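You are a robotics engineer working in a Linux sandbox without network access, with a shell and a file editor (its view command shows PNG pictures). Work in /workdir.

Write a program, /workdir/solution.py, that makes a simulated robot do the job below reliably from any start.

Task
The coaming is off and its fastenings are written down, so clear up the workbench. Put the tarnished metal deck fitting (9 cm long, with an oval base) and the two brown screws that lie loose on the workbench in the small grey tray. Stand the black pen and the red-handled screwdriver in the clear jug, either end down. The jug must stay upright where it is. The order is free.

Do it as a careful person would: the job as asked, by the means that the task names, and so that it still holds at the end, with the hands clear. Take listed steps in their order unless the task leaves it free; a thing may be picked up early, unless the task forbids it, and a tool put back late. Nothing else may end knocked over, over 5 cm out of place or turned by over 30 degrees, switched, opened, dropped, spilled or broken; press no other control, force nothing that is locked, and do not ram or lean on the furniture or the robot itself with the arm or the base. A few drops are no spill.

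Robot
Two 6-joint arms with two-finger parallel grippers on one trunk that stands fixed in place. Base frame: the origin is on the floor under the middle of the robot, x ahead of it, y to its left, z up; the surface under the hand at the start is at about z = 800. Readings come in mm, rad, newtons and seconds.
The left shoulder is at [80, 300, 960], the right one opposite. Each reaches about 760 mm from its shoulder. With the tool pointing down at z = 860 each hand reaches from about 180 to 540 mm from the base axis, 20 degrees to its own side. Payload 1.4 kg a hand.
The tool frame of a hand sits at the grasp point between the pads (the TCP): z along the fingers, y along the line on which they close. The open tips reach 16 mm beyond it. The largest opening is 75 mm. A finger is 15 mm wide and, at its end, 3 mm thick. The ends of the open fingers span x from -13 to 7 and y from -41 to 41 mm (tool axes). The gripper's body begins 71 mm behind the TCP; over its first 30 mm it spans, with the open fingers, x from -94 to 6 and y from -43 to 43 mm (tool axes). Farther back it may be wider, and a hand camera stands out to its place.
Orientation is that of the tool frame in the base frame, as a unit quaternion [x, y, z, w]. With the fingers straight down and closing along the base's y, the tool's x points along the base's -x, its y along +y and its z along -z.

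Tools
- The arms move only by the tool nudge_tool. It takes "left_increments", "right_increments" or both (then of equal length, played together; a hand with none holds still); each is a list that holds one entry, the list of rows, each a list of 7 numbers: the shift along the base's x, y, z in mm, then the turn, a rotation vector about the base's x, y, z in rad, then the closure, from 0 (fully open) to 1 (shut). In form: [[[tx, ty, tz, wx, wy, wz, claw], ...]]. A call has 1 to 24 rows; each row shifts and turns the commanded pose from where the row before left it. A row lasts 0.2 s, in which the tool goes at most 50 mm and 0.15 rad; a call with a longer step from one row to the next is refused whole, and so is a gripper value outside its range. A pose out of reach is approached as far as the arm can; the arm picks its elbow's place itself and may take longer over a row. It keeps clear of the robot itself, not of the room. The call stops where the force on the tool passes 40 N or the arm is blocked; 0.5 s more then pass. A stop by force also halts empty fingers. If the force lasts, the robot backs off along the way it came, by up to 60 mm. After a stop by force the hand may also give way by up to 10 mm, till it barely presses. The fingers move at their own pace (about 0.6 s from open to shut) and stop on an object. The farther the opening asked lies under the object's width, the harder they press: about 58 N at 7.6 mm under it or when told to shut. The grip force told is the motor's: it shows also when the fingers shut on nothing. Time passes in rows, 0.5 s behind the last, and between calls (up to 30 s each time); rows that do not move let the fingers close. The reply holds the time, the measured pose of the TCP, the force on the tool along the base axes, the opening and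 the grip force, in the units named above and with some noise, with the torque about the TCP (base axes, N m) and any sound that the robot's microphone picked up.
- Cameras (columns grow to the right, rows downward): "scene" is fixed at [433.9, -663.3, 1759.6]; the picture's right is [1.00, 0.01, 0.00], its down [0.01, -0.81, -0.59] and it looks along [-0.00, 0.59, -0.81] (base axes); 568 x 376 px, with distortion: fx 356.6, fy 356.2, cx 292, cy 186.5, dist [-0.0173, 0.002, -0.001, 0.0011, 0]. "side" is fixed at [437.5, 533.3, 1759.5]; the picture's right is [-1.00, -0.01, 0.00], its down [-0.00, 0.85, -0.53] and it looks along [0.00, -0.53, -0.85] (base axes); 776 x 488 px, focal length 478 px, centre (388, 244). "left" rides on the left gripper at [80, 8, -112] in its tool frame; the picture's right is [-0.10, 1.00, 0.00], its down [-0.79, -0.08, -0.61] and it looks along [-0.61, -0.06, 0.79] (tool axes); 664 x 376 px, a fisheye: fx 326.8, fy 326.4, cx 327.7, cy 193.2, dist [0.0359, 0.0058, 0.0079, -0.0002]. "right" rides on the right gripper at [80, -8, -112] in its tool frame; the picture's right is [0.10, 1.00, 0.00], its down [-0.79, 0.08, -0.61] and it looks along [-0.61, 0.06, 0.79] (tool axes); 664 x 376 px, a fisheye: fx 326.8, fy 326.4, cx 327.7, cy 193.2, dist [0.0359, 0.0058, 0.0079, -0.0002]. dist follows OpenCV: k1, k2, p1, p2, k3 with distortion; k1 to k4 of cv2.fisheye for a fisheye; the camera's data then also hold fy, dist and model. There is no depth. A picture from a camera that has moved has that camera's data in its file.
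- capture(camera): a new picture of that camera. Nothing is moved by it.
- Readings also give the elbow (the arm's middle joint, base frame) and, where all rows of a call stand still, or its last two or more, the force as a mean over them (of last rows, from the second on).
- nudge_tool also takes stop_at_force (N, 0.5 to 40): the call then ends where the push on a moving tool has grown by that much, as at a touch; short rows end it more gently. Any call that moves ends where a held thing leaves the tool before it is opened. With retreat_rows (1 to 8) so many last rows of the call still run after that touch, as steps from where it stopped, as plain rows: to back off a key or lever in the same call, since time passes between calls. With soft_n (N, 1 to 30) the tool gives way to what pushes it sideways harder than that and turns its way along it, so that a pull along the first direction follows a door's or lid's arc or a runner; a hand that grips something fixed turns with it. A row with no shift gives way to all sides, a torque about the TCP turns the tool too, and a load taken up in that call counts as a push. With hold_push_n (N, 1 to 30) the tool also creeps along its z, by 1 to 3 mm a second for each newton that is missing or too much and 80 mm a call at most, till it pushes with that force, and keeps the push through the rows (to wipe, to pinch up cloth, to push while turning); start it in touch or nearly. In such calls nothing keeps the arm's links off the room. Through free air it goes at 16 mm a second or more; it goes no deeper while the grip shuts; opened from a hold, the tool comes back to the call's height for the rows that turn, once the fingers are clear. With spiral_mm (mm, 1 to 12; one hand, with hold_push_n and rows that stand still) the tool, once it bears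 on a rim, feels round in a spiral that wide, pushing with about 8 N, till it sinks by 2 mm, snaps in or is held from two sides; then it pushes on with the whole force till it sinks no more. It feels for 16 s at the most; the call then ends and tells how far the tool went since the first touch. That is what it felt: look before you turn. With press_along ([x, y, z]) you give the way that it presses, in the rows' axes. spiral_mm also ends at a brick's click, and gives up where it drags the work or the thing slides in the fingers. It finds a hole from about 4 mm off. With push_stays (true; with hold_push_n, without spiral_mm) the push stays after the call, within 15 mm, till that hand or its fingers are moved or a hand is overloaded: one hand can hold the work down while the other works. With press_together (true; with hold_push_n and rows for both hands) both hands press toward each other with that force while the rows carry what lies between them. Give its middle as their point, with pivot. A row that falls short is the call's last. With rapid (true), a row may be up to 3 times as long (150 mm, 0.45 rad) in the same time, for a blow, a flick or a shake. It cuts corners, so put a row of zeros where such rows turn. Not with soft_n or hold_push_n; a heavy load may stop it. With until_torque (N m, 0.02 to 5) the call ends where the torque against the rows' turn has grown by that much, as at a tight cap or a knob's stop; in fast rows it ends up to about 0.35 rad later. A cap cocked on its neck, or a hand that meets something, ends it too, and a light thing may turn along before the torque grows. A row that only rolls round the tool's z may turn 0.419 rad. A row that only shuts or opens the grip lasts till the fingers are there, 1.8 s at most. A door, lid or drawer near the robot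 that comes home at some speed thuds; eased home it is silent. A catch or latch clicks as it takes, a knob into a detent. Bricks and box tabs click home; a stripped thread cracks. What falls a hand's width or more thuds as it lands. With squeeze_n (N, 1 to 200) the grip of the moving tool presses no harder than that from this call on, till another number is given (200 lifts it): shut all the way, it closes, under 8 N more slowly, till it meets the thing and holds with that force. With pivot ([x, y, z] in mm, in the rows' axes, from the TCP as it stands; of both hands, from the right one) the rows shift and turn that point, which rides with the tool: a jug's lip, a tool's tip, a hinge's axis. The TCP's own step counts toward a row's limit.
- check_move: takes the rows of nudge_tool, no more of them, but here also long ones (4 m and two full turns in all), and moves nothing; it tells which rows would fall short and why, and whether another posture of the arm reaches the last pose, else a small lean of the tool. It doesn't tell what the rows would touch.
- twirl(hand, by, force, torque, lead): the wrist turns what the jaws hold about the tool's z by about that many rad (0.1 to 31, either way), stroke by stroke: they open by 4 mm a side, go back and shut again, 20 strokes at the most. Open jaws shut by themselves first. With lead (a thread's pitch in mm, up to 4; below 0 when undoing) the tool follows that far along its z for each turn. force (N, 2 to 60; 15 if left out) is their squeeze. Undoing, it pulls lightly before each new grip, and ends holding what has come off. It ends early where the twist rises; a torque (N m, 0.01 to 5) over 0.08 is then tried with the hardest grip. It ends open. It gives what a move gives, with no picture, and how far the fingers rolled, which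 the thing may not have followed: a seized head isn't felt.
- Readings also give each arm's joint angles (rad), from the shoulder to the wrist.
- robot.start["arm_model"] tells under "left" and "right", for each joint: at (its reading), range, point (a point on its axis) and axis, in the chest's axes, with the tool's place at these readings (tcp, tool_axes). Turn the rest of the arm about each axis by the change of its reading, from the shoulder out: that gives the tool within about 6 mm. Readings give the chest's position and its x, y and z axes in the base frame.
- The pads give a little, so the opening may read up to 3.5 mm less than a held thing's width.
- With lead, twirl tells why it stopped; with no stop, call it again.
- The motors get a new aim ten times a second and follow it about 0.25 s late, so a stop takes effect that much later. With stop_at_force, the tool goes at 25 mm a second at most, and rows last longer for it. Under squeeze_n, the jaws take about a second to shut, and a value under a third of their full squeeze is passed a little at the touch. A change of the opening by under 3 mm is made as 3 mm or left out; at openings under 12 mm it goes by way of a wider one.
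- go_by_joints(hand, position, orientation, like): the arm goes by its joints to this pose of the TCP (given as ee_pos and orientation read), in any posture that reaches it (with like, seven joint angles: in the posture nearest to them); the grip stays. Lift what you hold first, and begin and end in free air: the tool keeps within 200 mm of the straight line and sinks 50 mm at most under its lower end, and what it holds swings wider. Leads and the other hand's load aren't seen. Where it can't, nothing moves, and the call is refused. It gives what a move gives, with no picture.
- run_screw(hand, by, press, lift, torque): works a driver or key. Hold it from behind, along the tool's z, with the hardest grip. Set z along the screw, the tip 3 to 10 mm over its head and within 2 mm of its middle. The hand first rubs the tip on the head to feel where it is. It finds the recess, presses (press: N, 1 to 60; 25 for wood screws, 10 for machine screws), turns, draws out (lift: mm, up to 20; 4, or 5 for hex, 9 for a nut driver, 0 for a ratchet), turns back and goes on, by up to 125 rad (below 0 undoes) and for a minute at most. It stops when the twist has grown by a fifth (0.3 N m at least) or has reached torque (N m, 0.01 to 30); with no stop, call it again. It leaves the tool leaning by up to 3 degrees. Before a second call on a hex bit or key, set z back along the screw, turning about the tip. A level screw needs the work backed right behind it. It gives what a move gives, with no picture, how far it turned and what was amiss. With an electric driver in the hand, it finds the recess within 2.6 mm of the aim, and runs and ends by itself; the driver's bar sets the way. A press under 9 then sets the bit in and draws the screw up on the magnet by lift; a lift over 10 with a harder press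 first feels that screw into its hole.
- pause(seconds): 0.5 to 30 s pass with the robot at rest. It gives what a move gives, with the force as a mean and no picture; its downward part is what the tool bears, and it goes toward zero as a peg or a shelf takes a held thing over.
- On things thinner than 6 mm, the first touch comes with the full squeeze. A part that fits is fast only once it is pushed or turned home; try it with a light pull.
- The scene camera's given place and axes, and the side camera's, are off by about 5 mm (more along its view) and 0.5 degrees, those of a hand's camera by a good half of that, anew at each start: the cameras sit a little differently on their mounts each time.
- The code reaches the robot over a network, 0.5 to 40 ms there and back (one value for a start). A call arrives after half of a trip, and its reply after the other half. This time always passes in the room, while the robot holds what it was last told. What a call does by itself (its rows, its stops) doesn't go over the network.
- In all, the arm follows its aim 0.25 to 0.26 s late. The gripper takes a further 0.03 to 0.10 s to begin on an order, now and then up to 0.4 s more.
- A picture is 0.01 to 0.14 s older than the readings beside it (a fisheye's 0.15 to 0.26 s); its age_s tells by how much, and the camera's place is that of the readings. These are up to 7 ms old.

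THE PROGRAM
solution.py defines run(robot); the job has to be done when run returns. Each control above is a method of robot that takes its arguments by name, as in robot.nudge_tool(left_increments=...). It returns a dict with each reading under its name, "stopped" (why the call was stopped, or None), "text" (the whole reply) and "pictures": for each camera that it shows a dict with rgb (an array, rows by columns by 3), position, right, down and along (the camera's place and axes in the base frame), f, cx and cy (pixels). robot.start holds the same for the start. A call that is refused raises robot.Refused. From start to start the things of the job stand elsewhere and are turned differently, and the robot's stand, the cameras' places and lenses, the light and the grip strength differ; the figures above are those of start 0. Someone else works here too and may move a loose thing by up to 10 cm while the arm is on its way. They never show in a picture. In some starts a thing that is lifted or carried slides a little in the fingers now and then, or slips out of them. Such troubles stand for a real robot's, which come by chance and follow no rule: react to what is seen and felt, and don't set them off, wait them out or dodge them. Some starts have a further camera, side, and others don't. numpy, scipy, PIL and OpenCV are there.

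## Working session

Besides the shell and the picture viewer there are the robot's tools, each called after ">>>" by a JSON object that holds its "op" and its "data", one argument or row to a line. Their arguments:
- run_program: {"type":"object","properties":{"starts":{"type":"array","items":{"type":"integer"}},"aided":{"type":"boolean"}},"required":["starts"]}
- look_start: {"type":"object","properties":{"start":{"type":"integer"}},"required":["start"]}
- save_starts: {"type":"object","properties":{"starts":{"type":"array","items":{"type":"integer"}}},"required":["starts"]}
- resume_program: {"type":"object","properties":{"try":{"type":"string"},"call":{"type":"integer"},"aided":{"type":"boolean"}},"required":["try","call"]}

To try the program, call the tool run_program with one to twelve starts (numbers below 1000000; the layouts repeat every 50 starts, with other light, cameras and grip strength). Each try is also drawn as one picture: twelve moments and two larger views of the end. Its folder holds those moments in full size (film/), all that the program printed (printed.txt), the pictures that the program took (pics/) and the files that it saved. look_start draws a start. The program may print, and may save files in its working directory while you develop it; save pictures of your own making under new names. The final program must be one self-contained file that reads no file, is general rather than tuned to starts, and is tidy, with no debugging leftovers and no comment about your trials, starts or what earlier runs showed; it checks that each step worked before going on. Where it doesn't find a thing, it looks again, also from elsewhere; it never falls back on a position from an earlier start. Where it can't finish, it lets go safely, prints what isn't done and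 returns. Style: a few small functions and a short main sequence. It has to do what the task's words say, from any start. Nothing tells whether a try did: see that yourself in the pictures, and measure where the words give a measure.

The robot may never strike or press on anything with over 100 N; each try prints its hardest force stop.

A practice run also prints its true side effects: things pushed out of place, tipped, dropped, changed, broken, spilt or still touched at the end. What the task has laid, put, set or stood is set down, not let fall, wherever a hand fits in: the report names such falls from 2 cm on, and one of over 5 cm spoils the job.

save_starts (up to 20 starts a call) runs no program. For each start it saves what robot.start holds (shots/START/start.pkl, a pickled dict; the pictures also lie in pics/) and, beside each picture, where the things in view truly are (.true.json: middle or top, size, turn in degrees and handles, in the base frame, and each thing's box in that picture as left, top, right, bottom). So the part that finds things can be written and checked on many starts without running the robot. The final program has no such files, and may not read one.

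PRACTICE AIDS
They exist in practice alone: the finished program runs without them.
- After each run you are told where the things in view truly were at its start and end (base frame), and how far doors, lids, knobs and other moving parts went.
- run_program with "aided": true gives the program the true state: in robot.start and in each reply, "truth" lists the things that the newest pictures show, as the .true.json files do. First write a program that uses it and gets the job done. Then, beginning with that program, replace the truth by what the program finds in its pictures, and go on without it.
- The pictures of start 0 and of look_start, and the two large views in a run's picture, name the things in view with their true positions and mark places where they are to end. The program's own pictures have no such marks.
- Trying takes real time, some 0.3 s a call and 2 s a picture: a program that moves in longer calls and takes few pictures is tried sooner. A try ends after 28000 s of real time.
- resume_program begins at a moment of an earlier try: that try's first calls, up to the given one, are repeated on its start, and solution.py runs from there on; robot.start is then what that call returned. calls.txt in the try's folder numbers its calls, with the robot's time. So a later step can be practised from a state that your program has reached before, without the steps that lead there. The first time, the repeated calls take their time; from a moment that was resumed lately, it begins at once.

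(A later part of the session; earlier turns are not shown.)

```bash
cd /workdir; cat src/a_geo.py src/b_view.py
```

```text
"""Clear the workbench: fitting and screws into the tray, pen and screwdriver into the jug.

Lengths are in mm and angles in rad; poses are 4x4 frames in the robot's base frame.
"""
from dataclasses import dataclass
from functools import partial
from itertools import product

import cv2
import numpy as np
from scipy import ndimage
from scipy.linalg import block_diag
from scipy.spatial.distance import cdist
from scipy.spatial.transform import Rotation

BENCH = 800.0
CORNER, SPAN = np.array([120.0, -780.0]), np.array([900.0, 1560.0])  # the mapped area
SIDE = {"left": 1, "right": -1}
SHOULDERS = {hand: np.array([60.0, 300.0 * side, 960.0]) for hand, side in SIDE.items()}
UPPER, FORE, FORE_BEND, WRIST, HAND = 264.0, 252.2, 0.2402, 74.0, np.array([44.0, 0.0, 166.4])
LIMITS = np.array([[-2.4, -1.53, 0.45, -1.535, -1.535, -2.059], [2.4, 2.059, 3.054, 1.535, 1.535, 2.059]])
CAMERA = np.array([80.0, 0.0, -112.0])  # in the tool's frame
RANDOM = np.random.default_rng(0)


@dataclass(eq=False)
class Thing:
    """Its frame lies in the middle of its axis, `level` over its underside, with x toward its tip or handle."""
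    kind: str
    length: float
    width: float
    level: float
    goal: "Thing" = None
    pose: np.ndarray = None
    moves: int = 0  # how often it has been set down
    done: bool = False
    lost: bool = True  # its pose, if it has one, is only where it was seen last


class Trouble(Exception):
    """A step that didn't work."""


def require(condition, problem):
    if not condition:
        raise Trouble(problem)


# ---------------------------------------------------------------- geometry

def frame(x=0, y=0, z=0, yaw=0, lean=0, pitch=0):
    """Frames shifted to x, y, z and then turned about their z, x and y."""
    values = np.stack(np.broadcast_arrays(x, y, z, yaw, lean, pitch), -1).astype(float)
    flat = values.reshape(-1, 6)
    frames = np.tile(np.eye(4), (len(flat), 1, 1))
    frames[:, :3, 3], frames[:, :3, :3] = flat[:, :3], Rotation.from_euler("ZXY", flat[:, 3:]).as_matrix()
    return frames.reshape(*values.shape[:-1], 4, 4)


def tool(x, y, z, heading=0, tilt=0, lean=0):
    """Tool poses: fingers down, then tilted to point along the heading, away from the camera."""
    return frame(x, y, z, heading, lean, np.pi - tilt)


def carry(frames, points):
    """Points given in the frames' own axes, in base axes."""
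    return np.asarray(points) @ frames[..., :3, :3].swapaxes(-1, -2) + frames[..., None, :3, 3]


def offset(frames, change):
    """Frames turned about their own origin (rotation vector) and shifted, both in base axes."""
    moved = frames.copy()
    moved[..., :3, :3] = Rotation.from_rotvec(change[..., :3]).as_matrix() @ frames[..., :3, :3]
    moved[..., :3, 3] += change[..., 3:]
    return moved


def change(start, end):
    """The turn and shift that `offset` needs to get from one pose to another."""
    return np.r_[Rotation.from_matrix(end[:3, :3] @ start[:3, :3].T).as_rotvec(), end[:3, 3] - start[:3, 3]]


def apart(start, end):
    """The way from one pose to another: its shift, or what its turn is worth."""
    step = change(start, end)
    return max(350 * np.linalg.norm(step[:3]), np.linalg.norm(step[3:]))


def along(corners, step):
    """Points at most a step apart on the line through the corners."""
    parts = [np.linspace(a, b, int(np.linalg.norm(np.subtract(a, b)[:3]) / step) + 2)[1:]
             for a, b in zip(corners, corners[1:])]
    return np.concatenate([corners[:1], *parts])


def search(cost, bounds, rounds=16, size=200):
    """The cheapest parameters within the bounds that breeding from random samples finds, and their cost."""
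    low, high = np.transpose(bounds)
    samples = RANDOM.uniform(low, high, (5 * size, len(low)))
    costs = cost(*samples.T)
    for scatter in np.geomspace(0.4, 0.03, rounds):
        best = np.argsort(costs)[:size // 5]
        mother, father = samples[RANDOM.choice(best, (2, size))]
        dice = RANDOM.random(mother.shape)
        mutation = (dice > 0.6) * RANDOM.normal(0, scatter * (high - low), dice.shape)
        young = np.clip(np.where(dice < 0.25, father, mother) + mutation, low, high)
        samples, costs = np.r_[samples[best], young], np.r_[costs[best], cost(*young.T)]
    return samples[costs.argmin()], costs.min()


def links(hand, joints):
    """The frames at the shoulder, at the wrist's two bends and at the tool."""
    q = np.moveaxis(joints, -1, 0)
    shoulder = frame(*SHOULDERS[hand], q[0])
    elbow = shoulder @ frame(20, pitch=q[1]) @ frame(z=UPPER, pitch=q[2] - FORE_BEND)
    wrist = elbow @ frame(z=FORE, pitch=q[3] + FORE_BEND)
    palm = wrist @ frame(z=WRIST, lean=q[4])
    return shoulder, wrist, palm, palm @ frame(yaw=q[5]) @ frame(*HAND)


def tool_at(hand, joints):
    return links(hand, joints)[-1]


def solve(hand, poses):
    """Joint angles for tool poses; out of reach, the elbow comes out straight, beyond its limit."""
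    x, y, z = np.moveaxis(carry(poses, [-HAND])[..., 0, :] - SHOULDERS[hand], -1, 0)
    yaw = np.arctan2(y, x)
    turn = frame(yaw=-yaw) @ poses
    pitch = np.arctan2(turn[..., 0, 2], turn[..., 2, 2]) % (2 * np.pi)
    out, up = np.hypot(x, y) - 20 - WRIST * np.sin(pitch), z - WRIST * np.cos(pitch)
    stretch = (out**2 + up**2 - UPPER**2 - FORE**2) / (2 * UPPER * FORE)
    bend = np.arccos(np.clip(stretch, -1, 1)) - np.maximum(stretch - 1, 0)
    shoulder = np.arctan2(out, up) - np.arctan2(FORE * np.sin(bend), UPPER + FORE * np.cos(bend))
    return np.stack([yaw, shoulder, bend + FORE_BEND, pitch - shoulder - bend - FORE_BEND,
                     -np.arcsin(np.clip(turn[..., 1, 2], -1, 1)), np.arctan2(turn[..., 1, 0], turn[..., 1, 1])], -1)


def slack(joints):
    """How far the tightest joint is from its limit."""
    return np.minimum(joints - LIMITS[0], LIMITS[1] - joints).min(-1)


def steps(hand, corners, pace):
    """Poses from the first corner through the others, at most a pace apart.

    A stretched arm strays from its readings, above all when fast: so the elbow stays bent, and slow near the stretch.
    """
    path = [offset(a, part * change(a, b)) for a, b in zip(corners, corners[1:]) for part in np.linspace(0, 1, 6)]
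    joints = solve(hand, np.array(path))
    joints += np.outer(np.maximum(FORE_BEND + 0.4 - joints[:, 2], 0), [0, -0.5, 1, -0.5, 0, 0])
    path, stretch = tool_at(hand, joints), 1 / (joints[:, 2] - FORE_BEND)
    rows = np.maximum([apart(a, b) / pace for a, b in zip(path, path[1:])], 9 * np.abs(np.diff(stretch)))
    marks = np.cumsum([0, *rows + 1e-6])
    places = np.interp(np.linspace(0, marks[-1], int(marks[-1]) + 2)[1:], marks, range(len(marks)))
    legs = np.ceil(places).astype(int) - 1
    return [offset(path[leg], (place - leg) * change(*path[leg:leg + 2])) for place, leg in zip(places, legs)]


def carry_balls(frames, balls):
    points = carry(frames, balls[..., :3])
    return np.concatenate([points, np.broadcast_to(balls[..., 3:], (*points.shape[:-1], 1))], -1)


def hand_outline():
    """Balls (x, y, z, radius) on the fingers' edges, the gripper's body, the camera and the wrist."""
    x, z = along([(6, -71), (6, 16), (-6, 16), (-13, 8), (-48, -36), (-70, -46), (-94, -51)], 9).T
    back = np.interp(z, [-52, -5, 16], [24, 7, 3])
    fingers = np.concatenate([np.c_[x, y, z, 0 * x] for y in (back, -back, back / 20, -back / 20)])
    corners = (1, 38), (1, -38), (-89, -38), (-89, 38), (1, 38)
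    body = [along([(x, y, z, 5) for x, y in corners], 13) for z in (-76, -96)]
    camera = along([(0, 0, -115, 12), (75, 0, -122, 12), (94, 0, -122, 26)], 15)
    return np.concatenate([fingers, *body, camera, [(-44, 0, z, 40) for z in (-115, -140, -166, -200, -240)]])


HAND_BALLS, SIDE_MOTOR = hand_outline(), np.array([(-40, 0, 0, 40), (-70, 0, 0, 44), (-65, 0, -35, 38)])


def hand_balls(poses, joints, opening):
    """The hand's outline at these tool poses. The motor at the wrist's side doesn't turn with the last joint."""
    fingers = np.sign(HAND_BALLS[:, 1]) * (HAND_BALLS[:, 3] == 0)
    balls = HAND_BALLS + np.multiply.outer(opening, np.outer(fingers, [0, 0.5, 0, 0]))
    wrist = poses @ frame(*-HAND, -joints[..., 5])
    return np.concatenate([carry_balls(poses, balls), carry_balls(wrist, SIDE_MOTOR)], -2)


# ---------------------------------------------------------------- pictures

def grid(cell, z, corner=CORNER, span=SPAN):
    x, y = np.meshgrid(*(np.arange(c, c + s, cell) for c, s in zip(corner, span)), indexing="ij")
    return np.stack([x, y, np.full(x.shape, z)], -1).astype(np.float32)


def ramp(value, zero, one):
    return np.clip((value - zero) / (one - zero), 0, 1)


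def edge_ways(shades, points):
    """The edges on a grid of points as complex numbers: twice the edge's angle, and up to 1 for its crispness."""
    cell = points[1, 0, 0] - points[0, 0, 0]
    along_x, along_y = np.gradient(cv2.GaussianBlur(shades, (0, 0), 1 / cell), cell, axis=(0, 1))
    slope = along_x + 1j * along_y
    return np.complex64((slope**2).sum(-1) / ((np.abs(slope)**2).sum(-1) + 0.05**2))


class View:
    """A picture and its camera's place, set right by an error: a turn about the pivot, and a shift."""

    def __init__(self, picture, hand=None, joints=None, opening=0, error=np.zeros(6)):
        self.picture, self.hand, self.joints = picture, hand, joints
        self.smooth = cv2.GaussianBlur(picture["rgb"], (0, 0), 0.7)
        self.clear = np.full(self.smooth.shape[:2], 255, np.uint8)
        self.pivot = tool_at(hand, joints)[:3, 3] if hand else np.array(picture["position"], float)
        if hand:
            self.correct(np.zeros(6))
            self.hide_gripper(tool_at(hand, joints), opening / 2)
        self.correct(error)
        wood, seen = self.sample(self.smooth, grid(6, BENCH, (330, -500), (290, 1000)))
        self.wood = np.log(np.median(wood[seen] if seen.any() else wood[0], 0) + 8).astype(np.float32)
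        self.find_marks()

    def correct(self, error):
        turn = Rotation.from_rotvec(error[:3]).as_matrix()
        self.error = error
        self.axes = np.array([self.picture[axis] for axis in ("right", "down", "along")]) @ turn.T
        self.eye = self.pivot + turn @ (self.picture["position"] - self.pivot) + error[3:]

    def project(self, points):
        lens, k = self.picture, self.picture.get("dist", np.zeros(5))
        x, y, z = np.moveaxis((points - self.eye) @ self.axes.T, -1, 0)
        if lens.get("model") == "fisheye":
            r = np.hypot(x, y) + 1e-9
            angle = np.minimum(np.arctan2(r, z), 1.6)
            x, y = [x, y] * (angle * np.polyval([*k[3::-1], 1], angle**2) / r)
        else:
            x, y = np.clip([x, y] / np.maximum(z, 1), -1.5, 1.5)
            r2 = x * x + y * y
            radial = np.polyval([k[4], k[1], k[0], 1], r2) + 2 * k[2] * y + 2 * k[3] * x
            x, y = x * radial + k[3] * r2, y * radial + k[2] * r2
        return np.stack([lens["f"] * x + lens["cx"], lens.get("fy", lens["f"]) * y + lens["cy"]], -1).astype(np.float32)

    def hide_gripper(self, pose, gap):
        finger = (7, 17, 3), (-7, 17, 3), (7, -5, 7), (7, -52, 24), (-60, -40, 3), (7, -71, 24)
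        parts = [[(x, side * y, z) for x, z, back in finger for y in (gap, gap + back)] for side in (1, -1)]
        for part in [*parts, list(product((7, -94), (-45, -20, 0, 20, 45), (-50, -71)))]:
            cv2.fillConvexPoly(self.clear, cv2.convexHull(self.project(carry(pose, part)).round().astype(np.int32)), 0)
        self.clear = cv2.erode(self.clear, np.ones((15, 15)))

    def sample(self, image, points):
        """The image's values at these points in the room, and which of them are in sight."""
        pixels = self.project(points)
        values, clear = [cv2.remap(layer, pixels, None, cv2.INTER_LINEAR) for layer in (image, self.clear)]
        return values, clear == 255

    def find_marks(self):
        """Marks on the bench top, seen as from straight above: their rays and their looks."""
        grey, seen = self.sample(cv2.cvtColor(self.picture["rgb"], cv2.COLOR_RGB2GRAY), grid(1.5, BENCH))
        shade, seen = np.log(grey + np.float32(15)), seen.astype(np.uint8)
        mean = cv2.GaussianBlur(shade * seen, (0, 0), 20) / (cv2.GaussianBlur(np.float32(seen), (0, 0), 20) + 1e-6)
        flat = np.clip(128 + 160.0 * seen * (shade - mean), 0, 255).astype(np.uint8)
        sift = cv2.SIFT_create(1500, contrastThreshold=0.012)
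        marks = list({mark.pt: mark for mark in sift.detect(flat, cv2.erode(seen, np.ones((13, 13))))}.values())
        for mark in marks:
            mark.angle = 0
        marks, self.looks = sift.compute(flat, marks)
        spots = np.reshape([(*(CORNER + 1.5 * np.flip(mark.pt)), BENCH) for mark in marks], (-1, 3))
        self.rays = (spots - self.eye) @ self.axes.T
        odd = cv2.blur(self.cue("odd", grid(3, BENCH))[0], (7, 7))
        self.flat = ramp(odd[tuple(((spots[:, :2] - CORNER) / 3).astype(int).T)], 0.1, 0.02)

    def cue(self, name, points):
        """How the colours at these points differ from the bench's wood, in sun or shade, and which are in sight."""
        colours, seen = self.sample(self.smooth, points)
        shades = np.log(colours + np.float32(8)) - self.wood
        red, green, blue = np.moveaxis(shades, -1, 0)
        light = (red + green + blue) / 3
        pale, olive = blue - red + light / 2, green - (red + blue) / 2
        cues = {
            "pale": lambda: np.clip(3 * pale, -0.5, 1),
            "blue": lambda: ramp(np.maximum(pale, blue - red - 0.15), 0.1, 0.3),
            "red": lambda: ramp(red - green, 0.3, 0.7),
            "olive": lambda: np.clip(olive / 0.06, -1, 1),
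            "cold": lambda: blue - red,
            "black": lambda: ramp(light, -0.35, -0.8) * ramp(blue - red, -0.1, 0.15),
            "brown": lambda: ramp(pale, -0.12, -0.45) * ramp(red - green, 0.6, 0.4),
            "odd": lambda: ramp(np.hypot(np.hypot(pale / 0.2, olive / 0.045), 3 * ramp(light, -0.3, -0.9)), 0.6, 1.4),
            "straight": lambda: edge_ways(shades, points).real,
            "slanted": lambda: edge_ways(shades, points).imag}
        return cues[name](), seen

    def footing(self):
        """Where the marks lie on the bench, their rays' slopes, and how the error moves them."""
        rays = self.rays @ self.axes
        slope = rays[:, :2] / -rays[:, 2:]
        spots = self.eye[:2] + slope * (self.eye[2] - BENCH)
        lever = np.c_[spots, np.full(len(spots), BENCH)] - self.pivot
        moves = np.concatenate([np.cross(np.eye(3), lever[:, None]), np.tile(np.eye(3), (len(spots), 1, 1))], 1)
        return spots, slope, moves[..., :2] + moves[..., 2:] * slope[:, None]


def joint_effects(joints):
    """How the tool turns and shifts with the shoulder's first joint and the wrist's three."""
    shoulder, wrist, palm, tip = links("left", joints)
    axes = np.stack([shoulder[:, :3, 2], wrist[:, :3, 1], palm[:, :3, 0], palm[:, :3, 2]], -1)
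    levers = np.stack([(tip - link)[:, :3, 3] for link in (shoulder, wrist, palm, palm)], -1)
    return np.concatenate([axes, np.cross(axes, levers, axis=1)], 1)


CALIBRATED = joint_effects(solve("left", tool([380], 300, 900))) * np.repeat([0, 0.85], 3)[:, None]


def spread(turn, shift):
    """The covariance of an error with these standard deviations."""
    return np.diag(np.repeat([turn, shift], 3)**2)


def error_link(first, second):
    """Covariance of a hand's errors in two sets of postures.

    They come from offsets in the joints, whose shift is mostly calibrated away at rest, and from a part that drifts.
    """
    def offsets(joints):
        return ((joint_effects(joints) - CALIBRATED) * [0.01, 0.045, 0.028, 0.04]).reshape(-1, 4)
    near = np.exp(-2 * cdist(first, second, "sqeuclidean"))
    drift = np.kron(near, spread(0.006, 1.3)) + np.kron(np.ones_like(near), spread(0, 2))
    return offsets(first) @ offsets(second).T + drift


def error_covariance(views):
    covariance = block_diag(*[spread(0.006, 1.0) if view.hand else spread(0.007, 4.0) for view in views])
    for hand in {view.hand for view in views} - {None}:
        own = np.repeat([view.hand == hand for view in views], 6)
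        joints = np.array([view.joints for view in views if view.hand == hand])
        covariance[np.ix_(own, own)] += error_link(joints, joints)
    return covariance


def match(a, b, window):
    """The indices of the marks that look alike in two views and lie within the window of each other."""
    if min(len(a.rays), len(b.rays)) < 2:
        return np.zeros((2, 0), int)
    unlike = (a.looks**2).sum(1)[:, None] + (b.looks**2).sum(1) - 2 * a.looks @ b.looks.T
    unlike[cdist(a.footing()[0], b.footing()[0]) > window] = 600**2
    i, j = np.arange(len(unlike)), unlike.argmin(1)
    best, second = np.partition(unlike, 1, axis=1)[:, :2].T
    good = (unlike.argmin(0)[j] == i) & (best < 0.75**2 * second) & (best < 280**2)
    return i[good], j[good]


def register(views, known=(), window=60):
    """Set the views' errors so that their marks meet on the bench, and meet those of the known views."""
    every, n = [*views, *known], 6 * len(views)
    pairs = [(a, b, *match(every[a], every[b], window)) for a in range(len(views)) for b in range(a + 1, len(every))]
    prior, fixed = np.linalg.inv(error_covariance(every)), [view.footing() for view in known]
    for scale in np.geomspace(window / 3, 1.5, 20):
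        spots, slopes, moves = zip(*[view.footing() for view in views], *fixed)
        errors = np.concatenate([view.error for view in every])
        normal, gradient = prior.copy(), prior @ errors
        for a, b, i, j in pairs:
            # A mark above the bench misses only along the parallax, so the miss across it is weighed first.
            parallax = slopes[a][i] - slopes[b][j] + 1e-6
            parallax /= np.linalg.norm(parallax, axis=1, keepdims=True)
            ways = np.stack([parallax[:, ::-1] * [1, -1], parallax], 1)
            miss = np.einsum("nwk,nk->nw", ways, spots[a][i] - spots[b][j])
            weight = np.cumprod(1 / (1 + (miss / scale)**2)**2, axis=1) / (2.5 + scale / 3)**2
            weight[:, 1] *= np.maximum(every[a].flat[i] * every[b].flat[j], ramp(scale, 4, 12))
            effect = np.einsum("nwk,npk->nwp", ways, np.concatenate([moves[a][i], -moves[b][j]], 1))
            both = np.r_[6 * a:6 * a + 6, 6 * b:6 * b + 6]
            normal[np.ix_(both, both)] += np.einsum("nwp,nw,nwq->pq", effect, weight, effect)
            gradient[both] += np.einsum("nwp,nw->p", effect, weight * miss)
        for view, error in zip(views, (errors[:n] - np.linalg.solve(normal[:n, :n], gradient[:n])).reshape(-1, 6)):
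            view.correct(error)
```

```bash
cd /workdir; cat src/c_find.py
```

```text
# ---------------------------------------------------------------- finding things

def mosaic(views, cue, points):
    """The mean of a cue over the views that show each point."""
    samples = [view.cue(cue, points) for view in views]
    return sum(values * seen for values, seen in samples) / (sum(np.float32(seen) for _, seen in samples) + 0.01)


def oval(x, y, length, width):
    return np.hypot(np.maximum(np.abs(x) - (length - width) / 2, 0), y) - width / 2


def edge_distance(thing, x, y):
    """How far points, in the thing's own axes, lie outside its footprint."""
    if thing.kind == "tray":
        return np.maximum(np.abs(x) - thing.length / 2, np.abs(y) - thing.width / 2)
    return oval(x, y, thing.length, thing.width)


def band(distance, inner, outer):
    """Weights that average over the points between two distances from an edge."""
    weights = ramp(distance, inner - 1, inner + 1) * ramp(distance, outer + 1, outer - 1)
    return weights / weights.sum()


def contour(edge, level, weight):
    """Weights for edges in the picture that run along this one."""
    along_x, along_y = np.gradient(edge)
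    ways = weight * band(edge, -1.5, 1.5) * np.exp(2j * np.arctan2(along_y, along_x))
    return ("straight", level, ways.real), ("slanted", level, ways.imag)


def pattern(thing, x, y):
    """What the thing looks like: weights for cues, each on a level above the bench."""
    edge = edge_distance(thing, x, y)
    if thing.kind == "tray":
        return [("blue", level, 0.8 * (band(edge, -10, 0) - band(edge, 0, 10))) for level in (2, 31)]
    if thing.kind == "jug":
        return [("pale", 6, 2 * (band(edge, -28, -15) - band(edge, -13, -4))), ("odd", 6, -0.7 * band(edge, -8, 4)),
                *contour(edge + 13, 3, 1)]
    if thing.kind == "screwdriver":
        handle, shaft = oval(x + 21, y, 91, 25), oval(x - 46, y, 38, 6)
        return [("red", 13, band(handle, -13, 0) - band(handle, 1, 10)),
                ("pale", 13, 0.4 * (band(shaft, -4, 0) - band(shaft, 3, 8)))]
    if thing.kind == "pen":
        edge = np.maximum(np.abs(y) - np.interp(x, [-20, 35, 54, 66], [5.7, 5, 3, 0]), np.abs(x) - 66)
        return [("black", 6, band(edge, -8, 0) - band(edge, 1, 7)), ("odd", 6, -0.4 * band(edge, 8, 18)),
                *contour(edge, 6, 1)]
    if thing.kind == "fitting":
        edge = np.maximum.reduce([np.abs(x) - 43, np.abs(y) - 14, 0.7 * (np.abs(x) + np.abs(y) - 46)])  # its base plate
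        return [("odd", 4, 0.8 * band(edge, -18, 0) - 0.3 * band(edge, 1, 10) - band(edge, 15, 35)),
                ("odd", 24, 0.2 * band(oval(x, y, 50, 30), -15, 0)), ("olive", 4, 0.6 * band(edge, -18, 0)),
                *contour(edge, 3, 1.5)]
    return [("brown", 4, band(edge, -6, -1) - band(edge, 2, 7)), ("odd", 4, -0.4 * band(edge, 8, 16))]


def best_match(thing, views, others, bench, centre, reach, cell, yaws):
    """The best score of the thing's pattern near the centre, on the bench and apart from the others, and its pose."""
    corner, end = np.clip([np.subtract(centre, reach), np.add(centre, reach)], *bench)
    span = np.maximum(end - corner, 2 * cell)
    border = int((thing.length / 2 + 36) / cell)
    spots = grid(cell, 0, [-border * cell] * 2, [(2 * border + 0.5) * cell] * 2)
    points = grid(cell, BENCH, np.subtract(corner, border * cell), np.add(span, 2 * border * cell))
    on_bench = (points[..., 0] > bench[0][0] + 4) & (points[..., 0] < bench[1][0] - 4)
    images = [on_bench * mosaic(views, cue, points + np.float32([0, 0, level]))
              for cue, level, _ in pattern(thing, *spots.T[:2])]
    points = points[border:-border, border:-border]
    taken, found = gaps_to(others, points) < 10, []
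    for yaw in yaws:
        layers = pattern(thing, *np.moveaxis(carry(frame(yaw=-yaw), spots), -1, 0)[:2])
        score = sum(cv2.matchTemplate(image, np.float32(weights), cv2.TM_CCORR)
                    for image, (_, _, weights) in zip(images, layers))
        score[taken] = -1
        best = np.unravel_index(score.argmax(), score.shape)
        found.append((score[best], frame(*points[best][:2], BENCH + thing.level, yaw)))
    return max(found, key=lambda entry: entry[0])


def gaps_to(things, points):
    """Distance of points on the bench from the nearest of the things."""
    gaps = np.full(points.shape[:-1], np.inf)
    for thing in things:
        x, y, _ = np.moveaxis(carry(np.linalg.inv(frame(*thing.pose[:3, 3], heading(thing.pose))), points), -1, 0)
        gaps = np.minimum(gaps, edge_distance(thing, x, y))
    return gaps


def heading(pose):
    return np.arctan2(pose[1, 0], pose[0, 0])


def locate(thing, views, others, bench, centre=(0, 0), reach=1000):
    """The score and pose of the thing's best match: first roughly, then finely."""
    turn = {"jug": 0.1, "pen": 2 * np.pi, "screwdriver": 2 * np.pi}.get(thing.kind, np.pi)
    step = 0.1 if thing.kind == "pen" else 0.2
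    _, pose = best_match(thing, views, others, bench, centre, reach, 2, np.arange(0, turn, step))
    yaws = heading(pose) + np.add.outer([0, np.pi] if turn > np.pi else 0, np.linspace(-step, step, 9))
    reach = 48 if thing.kind == "screwdriver" else 14  # turned round its handle, it has its middle elsewhere
    return best_match(thing, views, others, bench, pose[:2, 3], reach, 1, yaws.ravel())


def handle_direction(pose, views):
    """Where round the jug at this pose the views show an upright bar of colder colour than what lies behind it."""
    turns, z = np.meshgrid(np.radians(np.arange(360)), np.arange(35, 125, 3))
    points = pose[:3, 3] + np.stack([94 * np.cos(turns), 94 * np.sin(turns), z], -1)
    total, count = 0, 60
    for view in views:
        across = np.cross([0, 0, 1], points - view.eye)
        across /= np.linalg.norm(across, axis=-1, keepdims=True)
        cold, seen = zip(*[view.cue("cold", points + step * across) for step in (-13, -3, 3, 13)])
        bar = ramp((cold[1] + cold[2]) / 2 - np.maximum(cold[0], cold[3]), 0, 0.05)
        total, count = total + (bar * np.all(seen, 0)).sum(0), count + np.all(seen, 0).sum(0)
    return np.radians(ndimage.gaussian_filter1d(total / count, 3, mode="wrap").argmax())


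def bench_extent(odd):
    """The x of the bench's near and far edges, from the map of what isn't wood. Things may fill most of a row."""
    wood = ndimage.median_filter((odd[:, 140:-140] < 0.3).mean(1), 21)
    rows, _ = ndimage.label(wood > 0.1)
    bench = rows == np.bincount(rows)[1:].argmax() + 1
    return CORNER[0] + 2 * np.array([np.argmax(bench & (wood > 0.5)), np.flatnonzero(bench)[-1]])


def crispness(view, frames, edge):
    """For each frame, the contrast across an edge (points, each with a small step outward) and its mirror image."""
    points, outward = np.split(np.r_[edge, edge * [1, -1, 1, 1, -1, 1]], 2, axis=1)
    inside, outside = [view.sample(view.smooth, carry(frames, points + side * outward))[0] for side in (-1, 1)]
    return np.tanh(np.linalg.norm(np.log((inside + 20.0) / (outside + 20.0)), axis=-1) / 0.7).mean(1)


def finger_shift(view, pose, gap):
    """How far, in the tool's axes, the edges of the open fingers appear from their place."""
    edge = along([(6, 14, -27, 0, 1, 0), (6, 7, -8, 0, 1, 0), (6, 3, 13, 1, 1, 1), (6, 0, 13, 1, -1, 1),
                  (-6, 0, 13, 0, -1, 0), (-13, 0, 5, 0, -1, 0), (-30, 0, -18, 0, -1, 0)], 2)
    edge = edge * [1, 1, 1, 0.8, 0.8, 0.8] + [0, gap, 0, 0, 0, 0]
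    return search(lambda *shift: np.square(shift).sum(0) / 40**2 - crispness(view, pose @ frame(*shift), edge),
                  [(-10, 10)] * 3)[0]


def seen_grip(view, thing, grip):
    """The grip on a thing that should be held by its blunt end: it may be askew, or sag and so look narrower."""
    profile = {"pen": [(-58, 5.7), (-13, 5.7), (-12, 5.1), (18, 5.1)],
               "screwdriver": [(-58, 13.3), (1, 13.3), (12, 10.3), (17, 10.8)]}[thing.kind]
    side = along([(x, y, 0, 0, 0.4, 0) for x, y in profile], 1.5)
    end = along([(-66, y, 0, -1.5, 0, 0) for y in (0, thing.width / 4)], 1)

    def held(sag, slide=0, aside=0, yaw=0):
        return frame(0, aside, 10, yaw, 0, -sag) @ frame(z=-10) @ np.linalg.inv(grip) @ frame(slide)

    def cost(*values):
        frames = offset(tool_at(view.hand, view.joints), view.error) @ held(*values)
        return np.abs(values[0]) / 8 - crispness(view, frames, side) - crispness(view, frames, end)

    play = [(-12, 16), (-3, 3), (-0.18, 0.18)]
    (level, kept), (sunk, sagged) = search(cost, [(-0.1, 0.1), *play]), search(cost, [(0.1, 1), *play])
    require(min(kept, sagged) < -1.15, f"the {thing.kind} isn't held by its end")
    sag, _, _, yaw = 0.85 * (sunk if sagged < kept - 0.04 else level * [0, 0, 0, 1])
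    return np.linalg.inv(held(sag, yaw=yaw))
```

```bash
cd /workdir; cat src/d_plan.py
```

```text
# ---------------------------------------------------------------- planning

IMPOSSIBLE = 1000
HOVER = 70
LIDS = {"tray": np.array([(-20, 0, -13, 45), (20, 0, -13, 45)]), "jug": np.array([(0, 0, 95, 60)])}


def outline(thing):
    """Balls (x, y, z, radius) that outline the thing in its own frame."""
    l, w = thing.length / 2, thing.width / 2
    if thing.kind == "tray":
        return along([(x * (l - 2), y * (w - 2), 30, 2) for x, y in ((1, 1), (1, -1), (-1, -1), (-1, 1), (1, 1))], 2)
    if thing.kind == "jug":
        rim = [((w - 2) * np.cos(turn), (w - 2) * np.sin(turn), 143, 2) for turn in np.linspace(0, 2 * np.pi, 150)]
        return np.r_[rim, along([(w + 10, 0, 125, 11), (w + 35, 0, 125, 11)], 5)]
    body = along([(w - l, 0, 0, w), (l - w, 0, 0, w)], 8)
    return np.r_[body, body + [0, 0, 28, -3]] if thing.kind == "fitting" else body


class Room:
    """What the arm has to keep off: a height map, kept as one distance map for each height."""

    def __init__(self, things, clutter=False, hollow=None):
        tops = np.zeros((SPAN / 2).astype(int), np.float32) + np.float32(BENCH + 48) * clutter
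        tops[:10] = BENCH + 240  # the robot's own trunk
        balls = [ball for thing in things for ball in carry_balls(thing.pose, outline(thing))]
        for thing in things:
            if thing.goal is None and thing is not hollow:
                balls += list(carry_balls(thing.pose, LIDS[thing.kind]))
        for x, y, z, radius in sorted(balls, key=lambda ball: ball[2] + ball[3]):
            cell = np.round(([x, y] - CORNER) / 2).astype(int)
            cv2.circle(tops, cell[::-1].tolist(), round(radius / 2), 16 * round((z + radius + 4) / 16), -1)
        self.tops = np.unique(tops)[1:]
        self.gaps = 2 * np.dstack([cv2.distanceTransform(np.uint8(tops < top), cv2.DIST_L2, 5) for top in self.tops])

    def clearance(self, balls):
        cells = np.round((balls[..., :2] - CORNER) / 2).clip(0, SPAN / 2 - 1).astype(int)
        above = np.maximum(np.float32(balls[..., 2:3]) - self.tops, 0)
        return (np.sqrt((self.gaps[cells[..., 0], cells[..., 1]]**2 + above**2).min(-1)) - balls[..., 3]).min(-1)

    def free_air(self, balls):
        return np.minimum(self.clearance(balls), (balls[..., 2] - balls[..., 3]).min(-1) - BENCH)


def shortfall(value, needed, wanted):
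    """No cost from the wanted value up, 10 at the needed one, IMPOSSIBLE below it."""
    lack = np.maximum(wanted - value, 0) / (wanted - needed)
    return np.where(lack > 1, IMPOSSIBLE * lack, 10 * lack**2)


def above(poses, rise=HOVER, back=0):
    """Tool poses raised, and drawn back along the fingers."""
    return frame(z=rise) @ poses @ frame(z=-back)


def descent_cost(arm, room, poses, opening, *approach):
    """How hard it is to come down to these tool poses, and to go straight up again."""
    joints = arm.joints(poses)
    reach = np.minimum.reduce([slack(joints), *(slack(arm.joints(above(poses, *way))) for way in {(), approach})])
    balls = hand_balls(poses, joints, opening)
    behind = balls[..., np.r_[HAND_BALLS[:, 2] < -30, [True] * len(SIDE_MOTOR)], :]  # all but the fingertips
    over_bench = (behind[..., 2] - behind[..., 3]).min(-1) - BENCH
    return shortfall(reach, 0.03, 0.3) + shortfall(room.clearance(balls), 3, 18) + shortfall(over_bench, 10, 24)


def grip_bounds(thing, to_stand):
    """Ranges of a grip's place along the thing, side, tilt, lean, skew and opening."""
    end, opening = 12 - thing.length / 2, (thing.width + 12, min(thing.width + 40, 74))
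    if to_stand:  # by its blunt end and tilted back, so that it sticks far out of the fingers
        return [(end, end + 4), (1, 1), (-0.45, -0.2), (-0.25, 0.25), (-0.15, 0.15), opening]
    place = {"screw": (0, 0), "fitting": (-10, 10), "pen": (end + 5, 35), "screwdriver": (end + 5, 0)}[thing.kind]
    return [place, (0, 1), (-0.3, 0.75), (-0.35, 0.35), (-0.8, 0.8), opening]


def picking(arm, room, thing, pose, place, side, tilt, lean, skew, opening):
    """Tool poses that pick up the thing at this pose, the grips (tool in the thing's frame), and their cost."""
    grips = tool(place, 0, 0, np.pi * np.round(side), tilt, lean) @ frame(z=-14)
    tips = carry(grips, [(x, y * (thing.width / 2 + 2), 16) for x in (-6, 6) for y in (-1, 1)])
    grips = frame(z=-thing.level - tips[..., 2].min(-1)) @ grips
    poses = pose @ frame(place, yaw=skew) @ frame(-place) @ grips
    upright, square = {"fitting": (0.09, 0.28), "screw": (0.14, 0.25)}.get(thing.kind, (0.17, 0.35))
    awkward = (lean / upright)**2 + (skew / square)**2 + (tilt / 0.5)**2 + (3 * place / thing.length)**2
    return poses, grips, awkward + descent_cost(arm, room, poses, opening)


def lying(thing, x, y, floor, yaw, lean, pitch):
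    """Poses in which the thing just touches the floor, and what its slope costs."""
    raised = (thing.length * np.abs(np.sin(pitch)) + thing.width * np.abs(np.sin(lean))) / 2
    return frame(x, y, floor + thing.level + raised, yaw, lean, pitch), (raised / 3.5)**2


# A spot is a way to put a thing down: the poses it allows and their cost, how the hand approaches (see `above`),
# and how much higher than planned the thing may land.

class InTray:
    """Screws go to one corner of the tray, which leaves room for the fitting."""
    bounds = [(-50, 50), (-30, 30), (-np.pi, np.pi), (-0.4, 0.4), (-0.5, 0.5)]
    approach, leeway, to_stand, is_goal = (), 20, False, True

    def poses(self, thing, x, y, *turns):
        poses, cost = lying(thing, x, y, 2, *turns)
        return thing.goal.pose @ poses, cost + (thing.kind == "screw") * (65 - x - y) / 6


class InJug:
    """Tip down on the jug's floor and slanted toward the nearest wall, so that the thing comes to lean steeply.

    The first thing leans to one side of the arm's reach, which leaves room for the second on the other.
    """
    bounds = [(-np.pi, np.pi), (-10, 22), (0.1, 0.3), (2, 4.3)]
    approach, leeway, to_stand, is_goal = (158, 62), 35, True, True

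    def __init__(self, ahead, contents):
        self.avoid, self.gap = (heading(contents[0].pose) + np.pi, 1.5) if contents else (ahead, 0.9)

    def poses(self, thing, bearing, radius, slant, spin):
        tips = frame(*thing.goal.pose[:2, 3], BENCH + 6, bearing) @ frame(radius, pitch=slant)
        near = np.maximum(self.gap - np.arccos(np.cos(bearing - self.avoid)), 0)
        cost = ((13 - radius) / 4)**2 + ((0.24 - slant) / 0.055)**2 + (near / 0.18)**2
        return tips @ frame(yaw=spin, pitch=np.pi / 2) @ frame(-thing.length / 2), cost


class OnBench:
    """A stop on the way, from where the arm nearest to the goal gets a good grip."""
    bounds = [(260, 560), (-450, 450), (-np.pi, np.pi), (-0.3, 0.3), (-0.5, 1), (0, 1)]
    approach, leeway, to_stand, is_goal = (), 25, False, False

    def __init__(self, next_arm, room):
        self.next_arm, self.room = next_arm, room

    def poses(self, thing, x, y, yaw, lean, pitch, side):
        poses, cost = lying(thing, x, y, BENCH, yaw, lean, pitch**3)  # steep only if the grip leaves no choice
        grip = (12 - thing.length / 2, 1, -0.42) if thing.goal.kind == "jug" else (0, side, 0.2)
        rest = frame(x, y, BENCH + thing.level, yaw)
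        again = picking(self.next_arm, self.room, thing, rest, *grip, 0, 0, thing.width + 36)[2]
        crowded = shortfall(self.room.clearance(carry_balls(poses, outline(thing))), 15, 50)
        return poses, 14 * (1 + thing.moves) + cost + again + crowded


def putting(arm, room, contents, thing, grips, spot, *values):
    """Tool poses that put the gripped thing down at the spot, and their cost. The goal's contents may be touched."""
    poses, cost = spot.poses(thing, *values)
    load, tools, opening = carry_balls(poses, outline(thing)), poses @ grips, thing.width + 10
    tips = carry_balls(tools, np.array([(0, -opening / 2, 9, 7), (0, opening / 2, 9, 7)]))
    crowded = np.minimum(contents.clearance(load), contents.clearance(tips))
    cost = cost + shortfall(room.clearance(load), 1, 10) + 5 * ramp(crowded, 8, -12)
    return tools, cost + descent_cost(arm, room, tools, opening, *spot.approach)


def plan_look(arm, room, rest, thing, next_pose, wide):
    """A tool pose near the next one from which the hand's camera sees the thing, past the fingers and their load."""
    wanted = 400 if wide else 145 + thing.length * (1 if thing.goal else 1.4)
    aside = 0.5 * (arm.load is not None)

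    def poses(yaw, tilt, lean, distance, down, across):
        ray = frame(pitch=-down) @ frame(lean=across) @ frame(z=distance)
        return tool(*thing.pose[:3, 3], yaw, tilt, lean) @ frame(*-(CAMERA + ray[..., :3, 3]).T)

    def cost(*values):
        tools = poses(*values)
        joints, sight = arm.joints(tools), carry(tools, [CAMERA])[:, 0] - thing.pose[:3, 3]
        ray = thing.pose[:3, 3] + [0, 0, 8] + sight[:, None] * np.linspace(0, 1, 25)[:, None]
        hidden = ramp(rest.clearance(np.dstack([ray, np.zeros(ray.shape[:2])])), 15, 0)
        slant = np.linalg.norm(sight[:, :2], axis=1) / sight[:, 2]
        distance, down, across = values[3:]
        framing = ((down - 0.38) / 0.06)**2 + ((np.abs(across) - aside) / 0.15)**2 + ((distance - wanted) / 25)**2
        return (shortfall(slack(joints), 0.03, 0.2) + shortfall(room.free_air(arm.balls(tools, joints)), 15, 45)
                + 10 * hidden + 2 * slant**2 + framing + 2 * ((joints - arm.joints(next_pose))**2).sum(1))

    bounds = [(-np.pi, np.pi), (-0.5, 0.8), (-0.4, 0.4), (150, 480), (0.2, 0.5), (-0.7, 0.7)]
    values, least = search(cost, bounds, 12, 150)
    require(least < IMPOSSIBLE, f"there is no view of the {thing.kind}")
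    return poses(*values)


def plan_route(arm, room, start, end):
    """Joint angles along a curve from start to end that bends up or aside as far as the room asks."""
    t = np.linspace(0, 1, 25)[:, None]

    def curves(*bends):
        first, second = np.moveaxis(np.reshape(np.transpose(bends), (-1, 2, 1, 6)), 1, 0)
        return start + t * (end - start) + 3 * t * (1 - t) * ((1 - t) * first + t * second)

    def free_air(joints):
        flat = joints.reshape(-1, 6)
        return room.free_air(arm.balls(arm.poses(flat), flat)).reshape(len(joints), -1)

    def cost(*bends):
        joints = curves(*bends)
        tight = (np.maximum(45 - free_air(joints), 0)**3).mean(1) / 1000
        return tight + np.square(bends).sum(0) + IMPOSSIBLE * np.maximum(0.02 - slack(joints[:, 1:]).min(1), 0)

    bends = np.zeros(12)
    if cost(*bends[:, None])[0] > 0.2:
        bends = search(cost, [(-0.4, 0.4), (-0.9, 0.1), (-0.6, 0.6), (-0.8, 0.5), (-0.2, 0.2), (0, 0)] * 2, 8, 40)[0]
    free = free_air(curves(*bends))[0]
    require(free.min() >= min(0, free[0], free[-1]), "there is no free way")
    return curves(*bends)[0]
```

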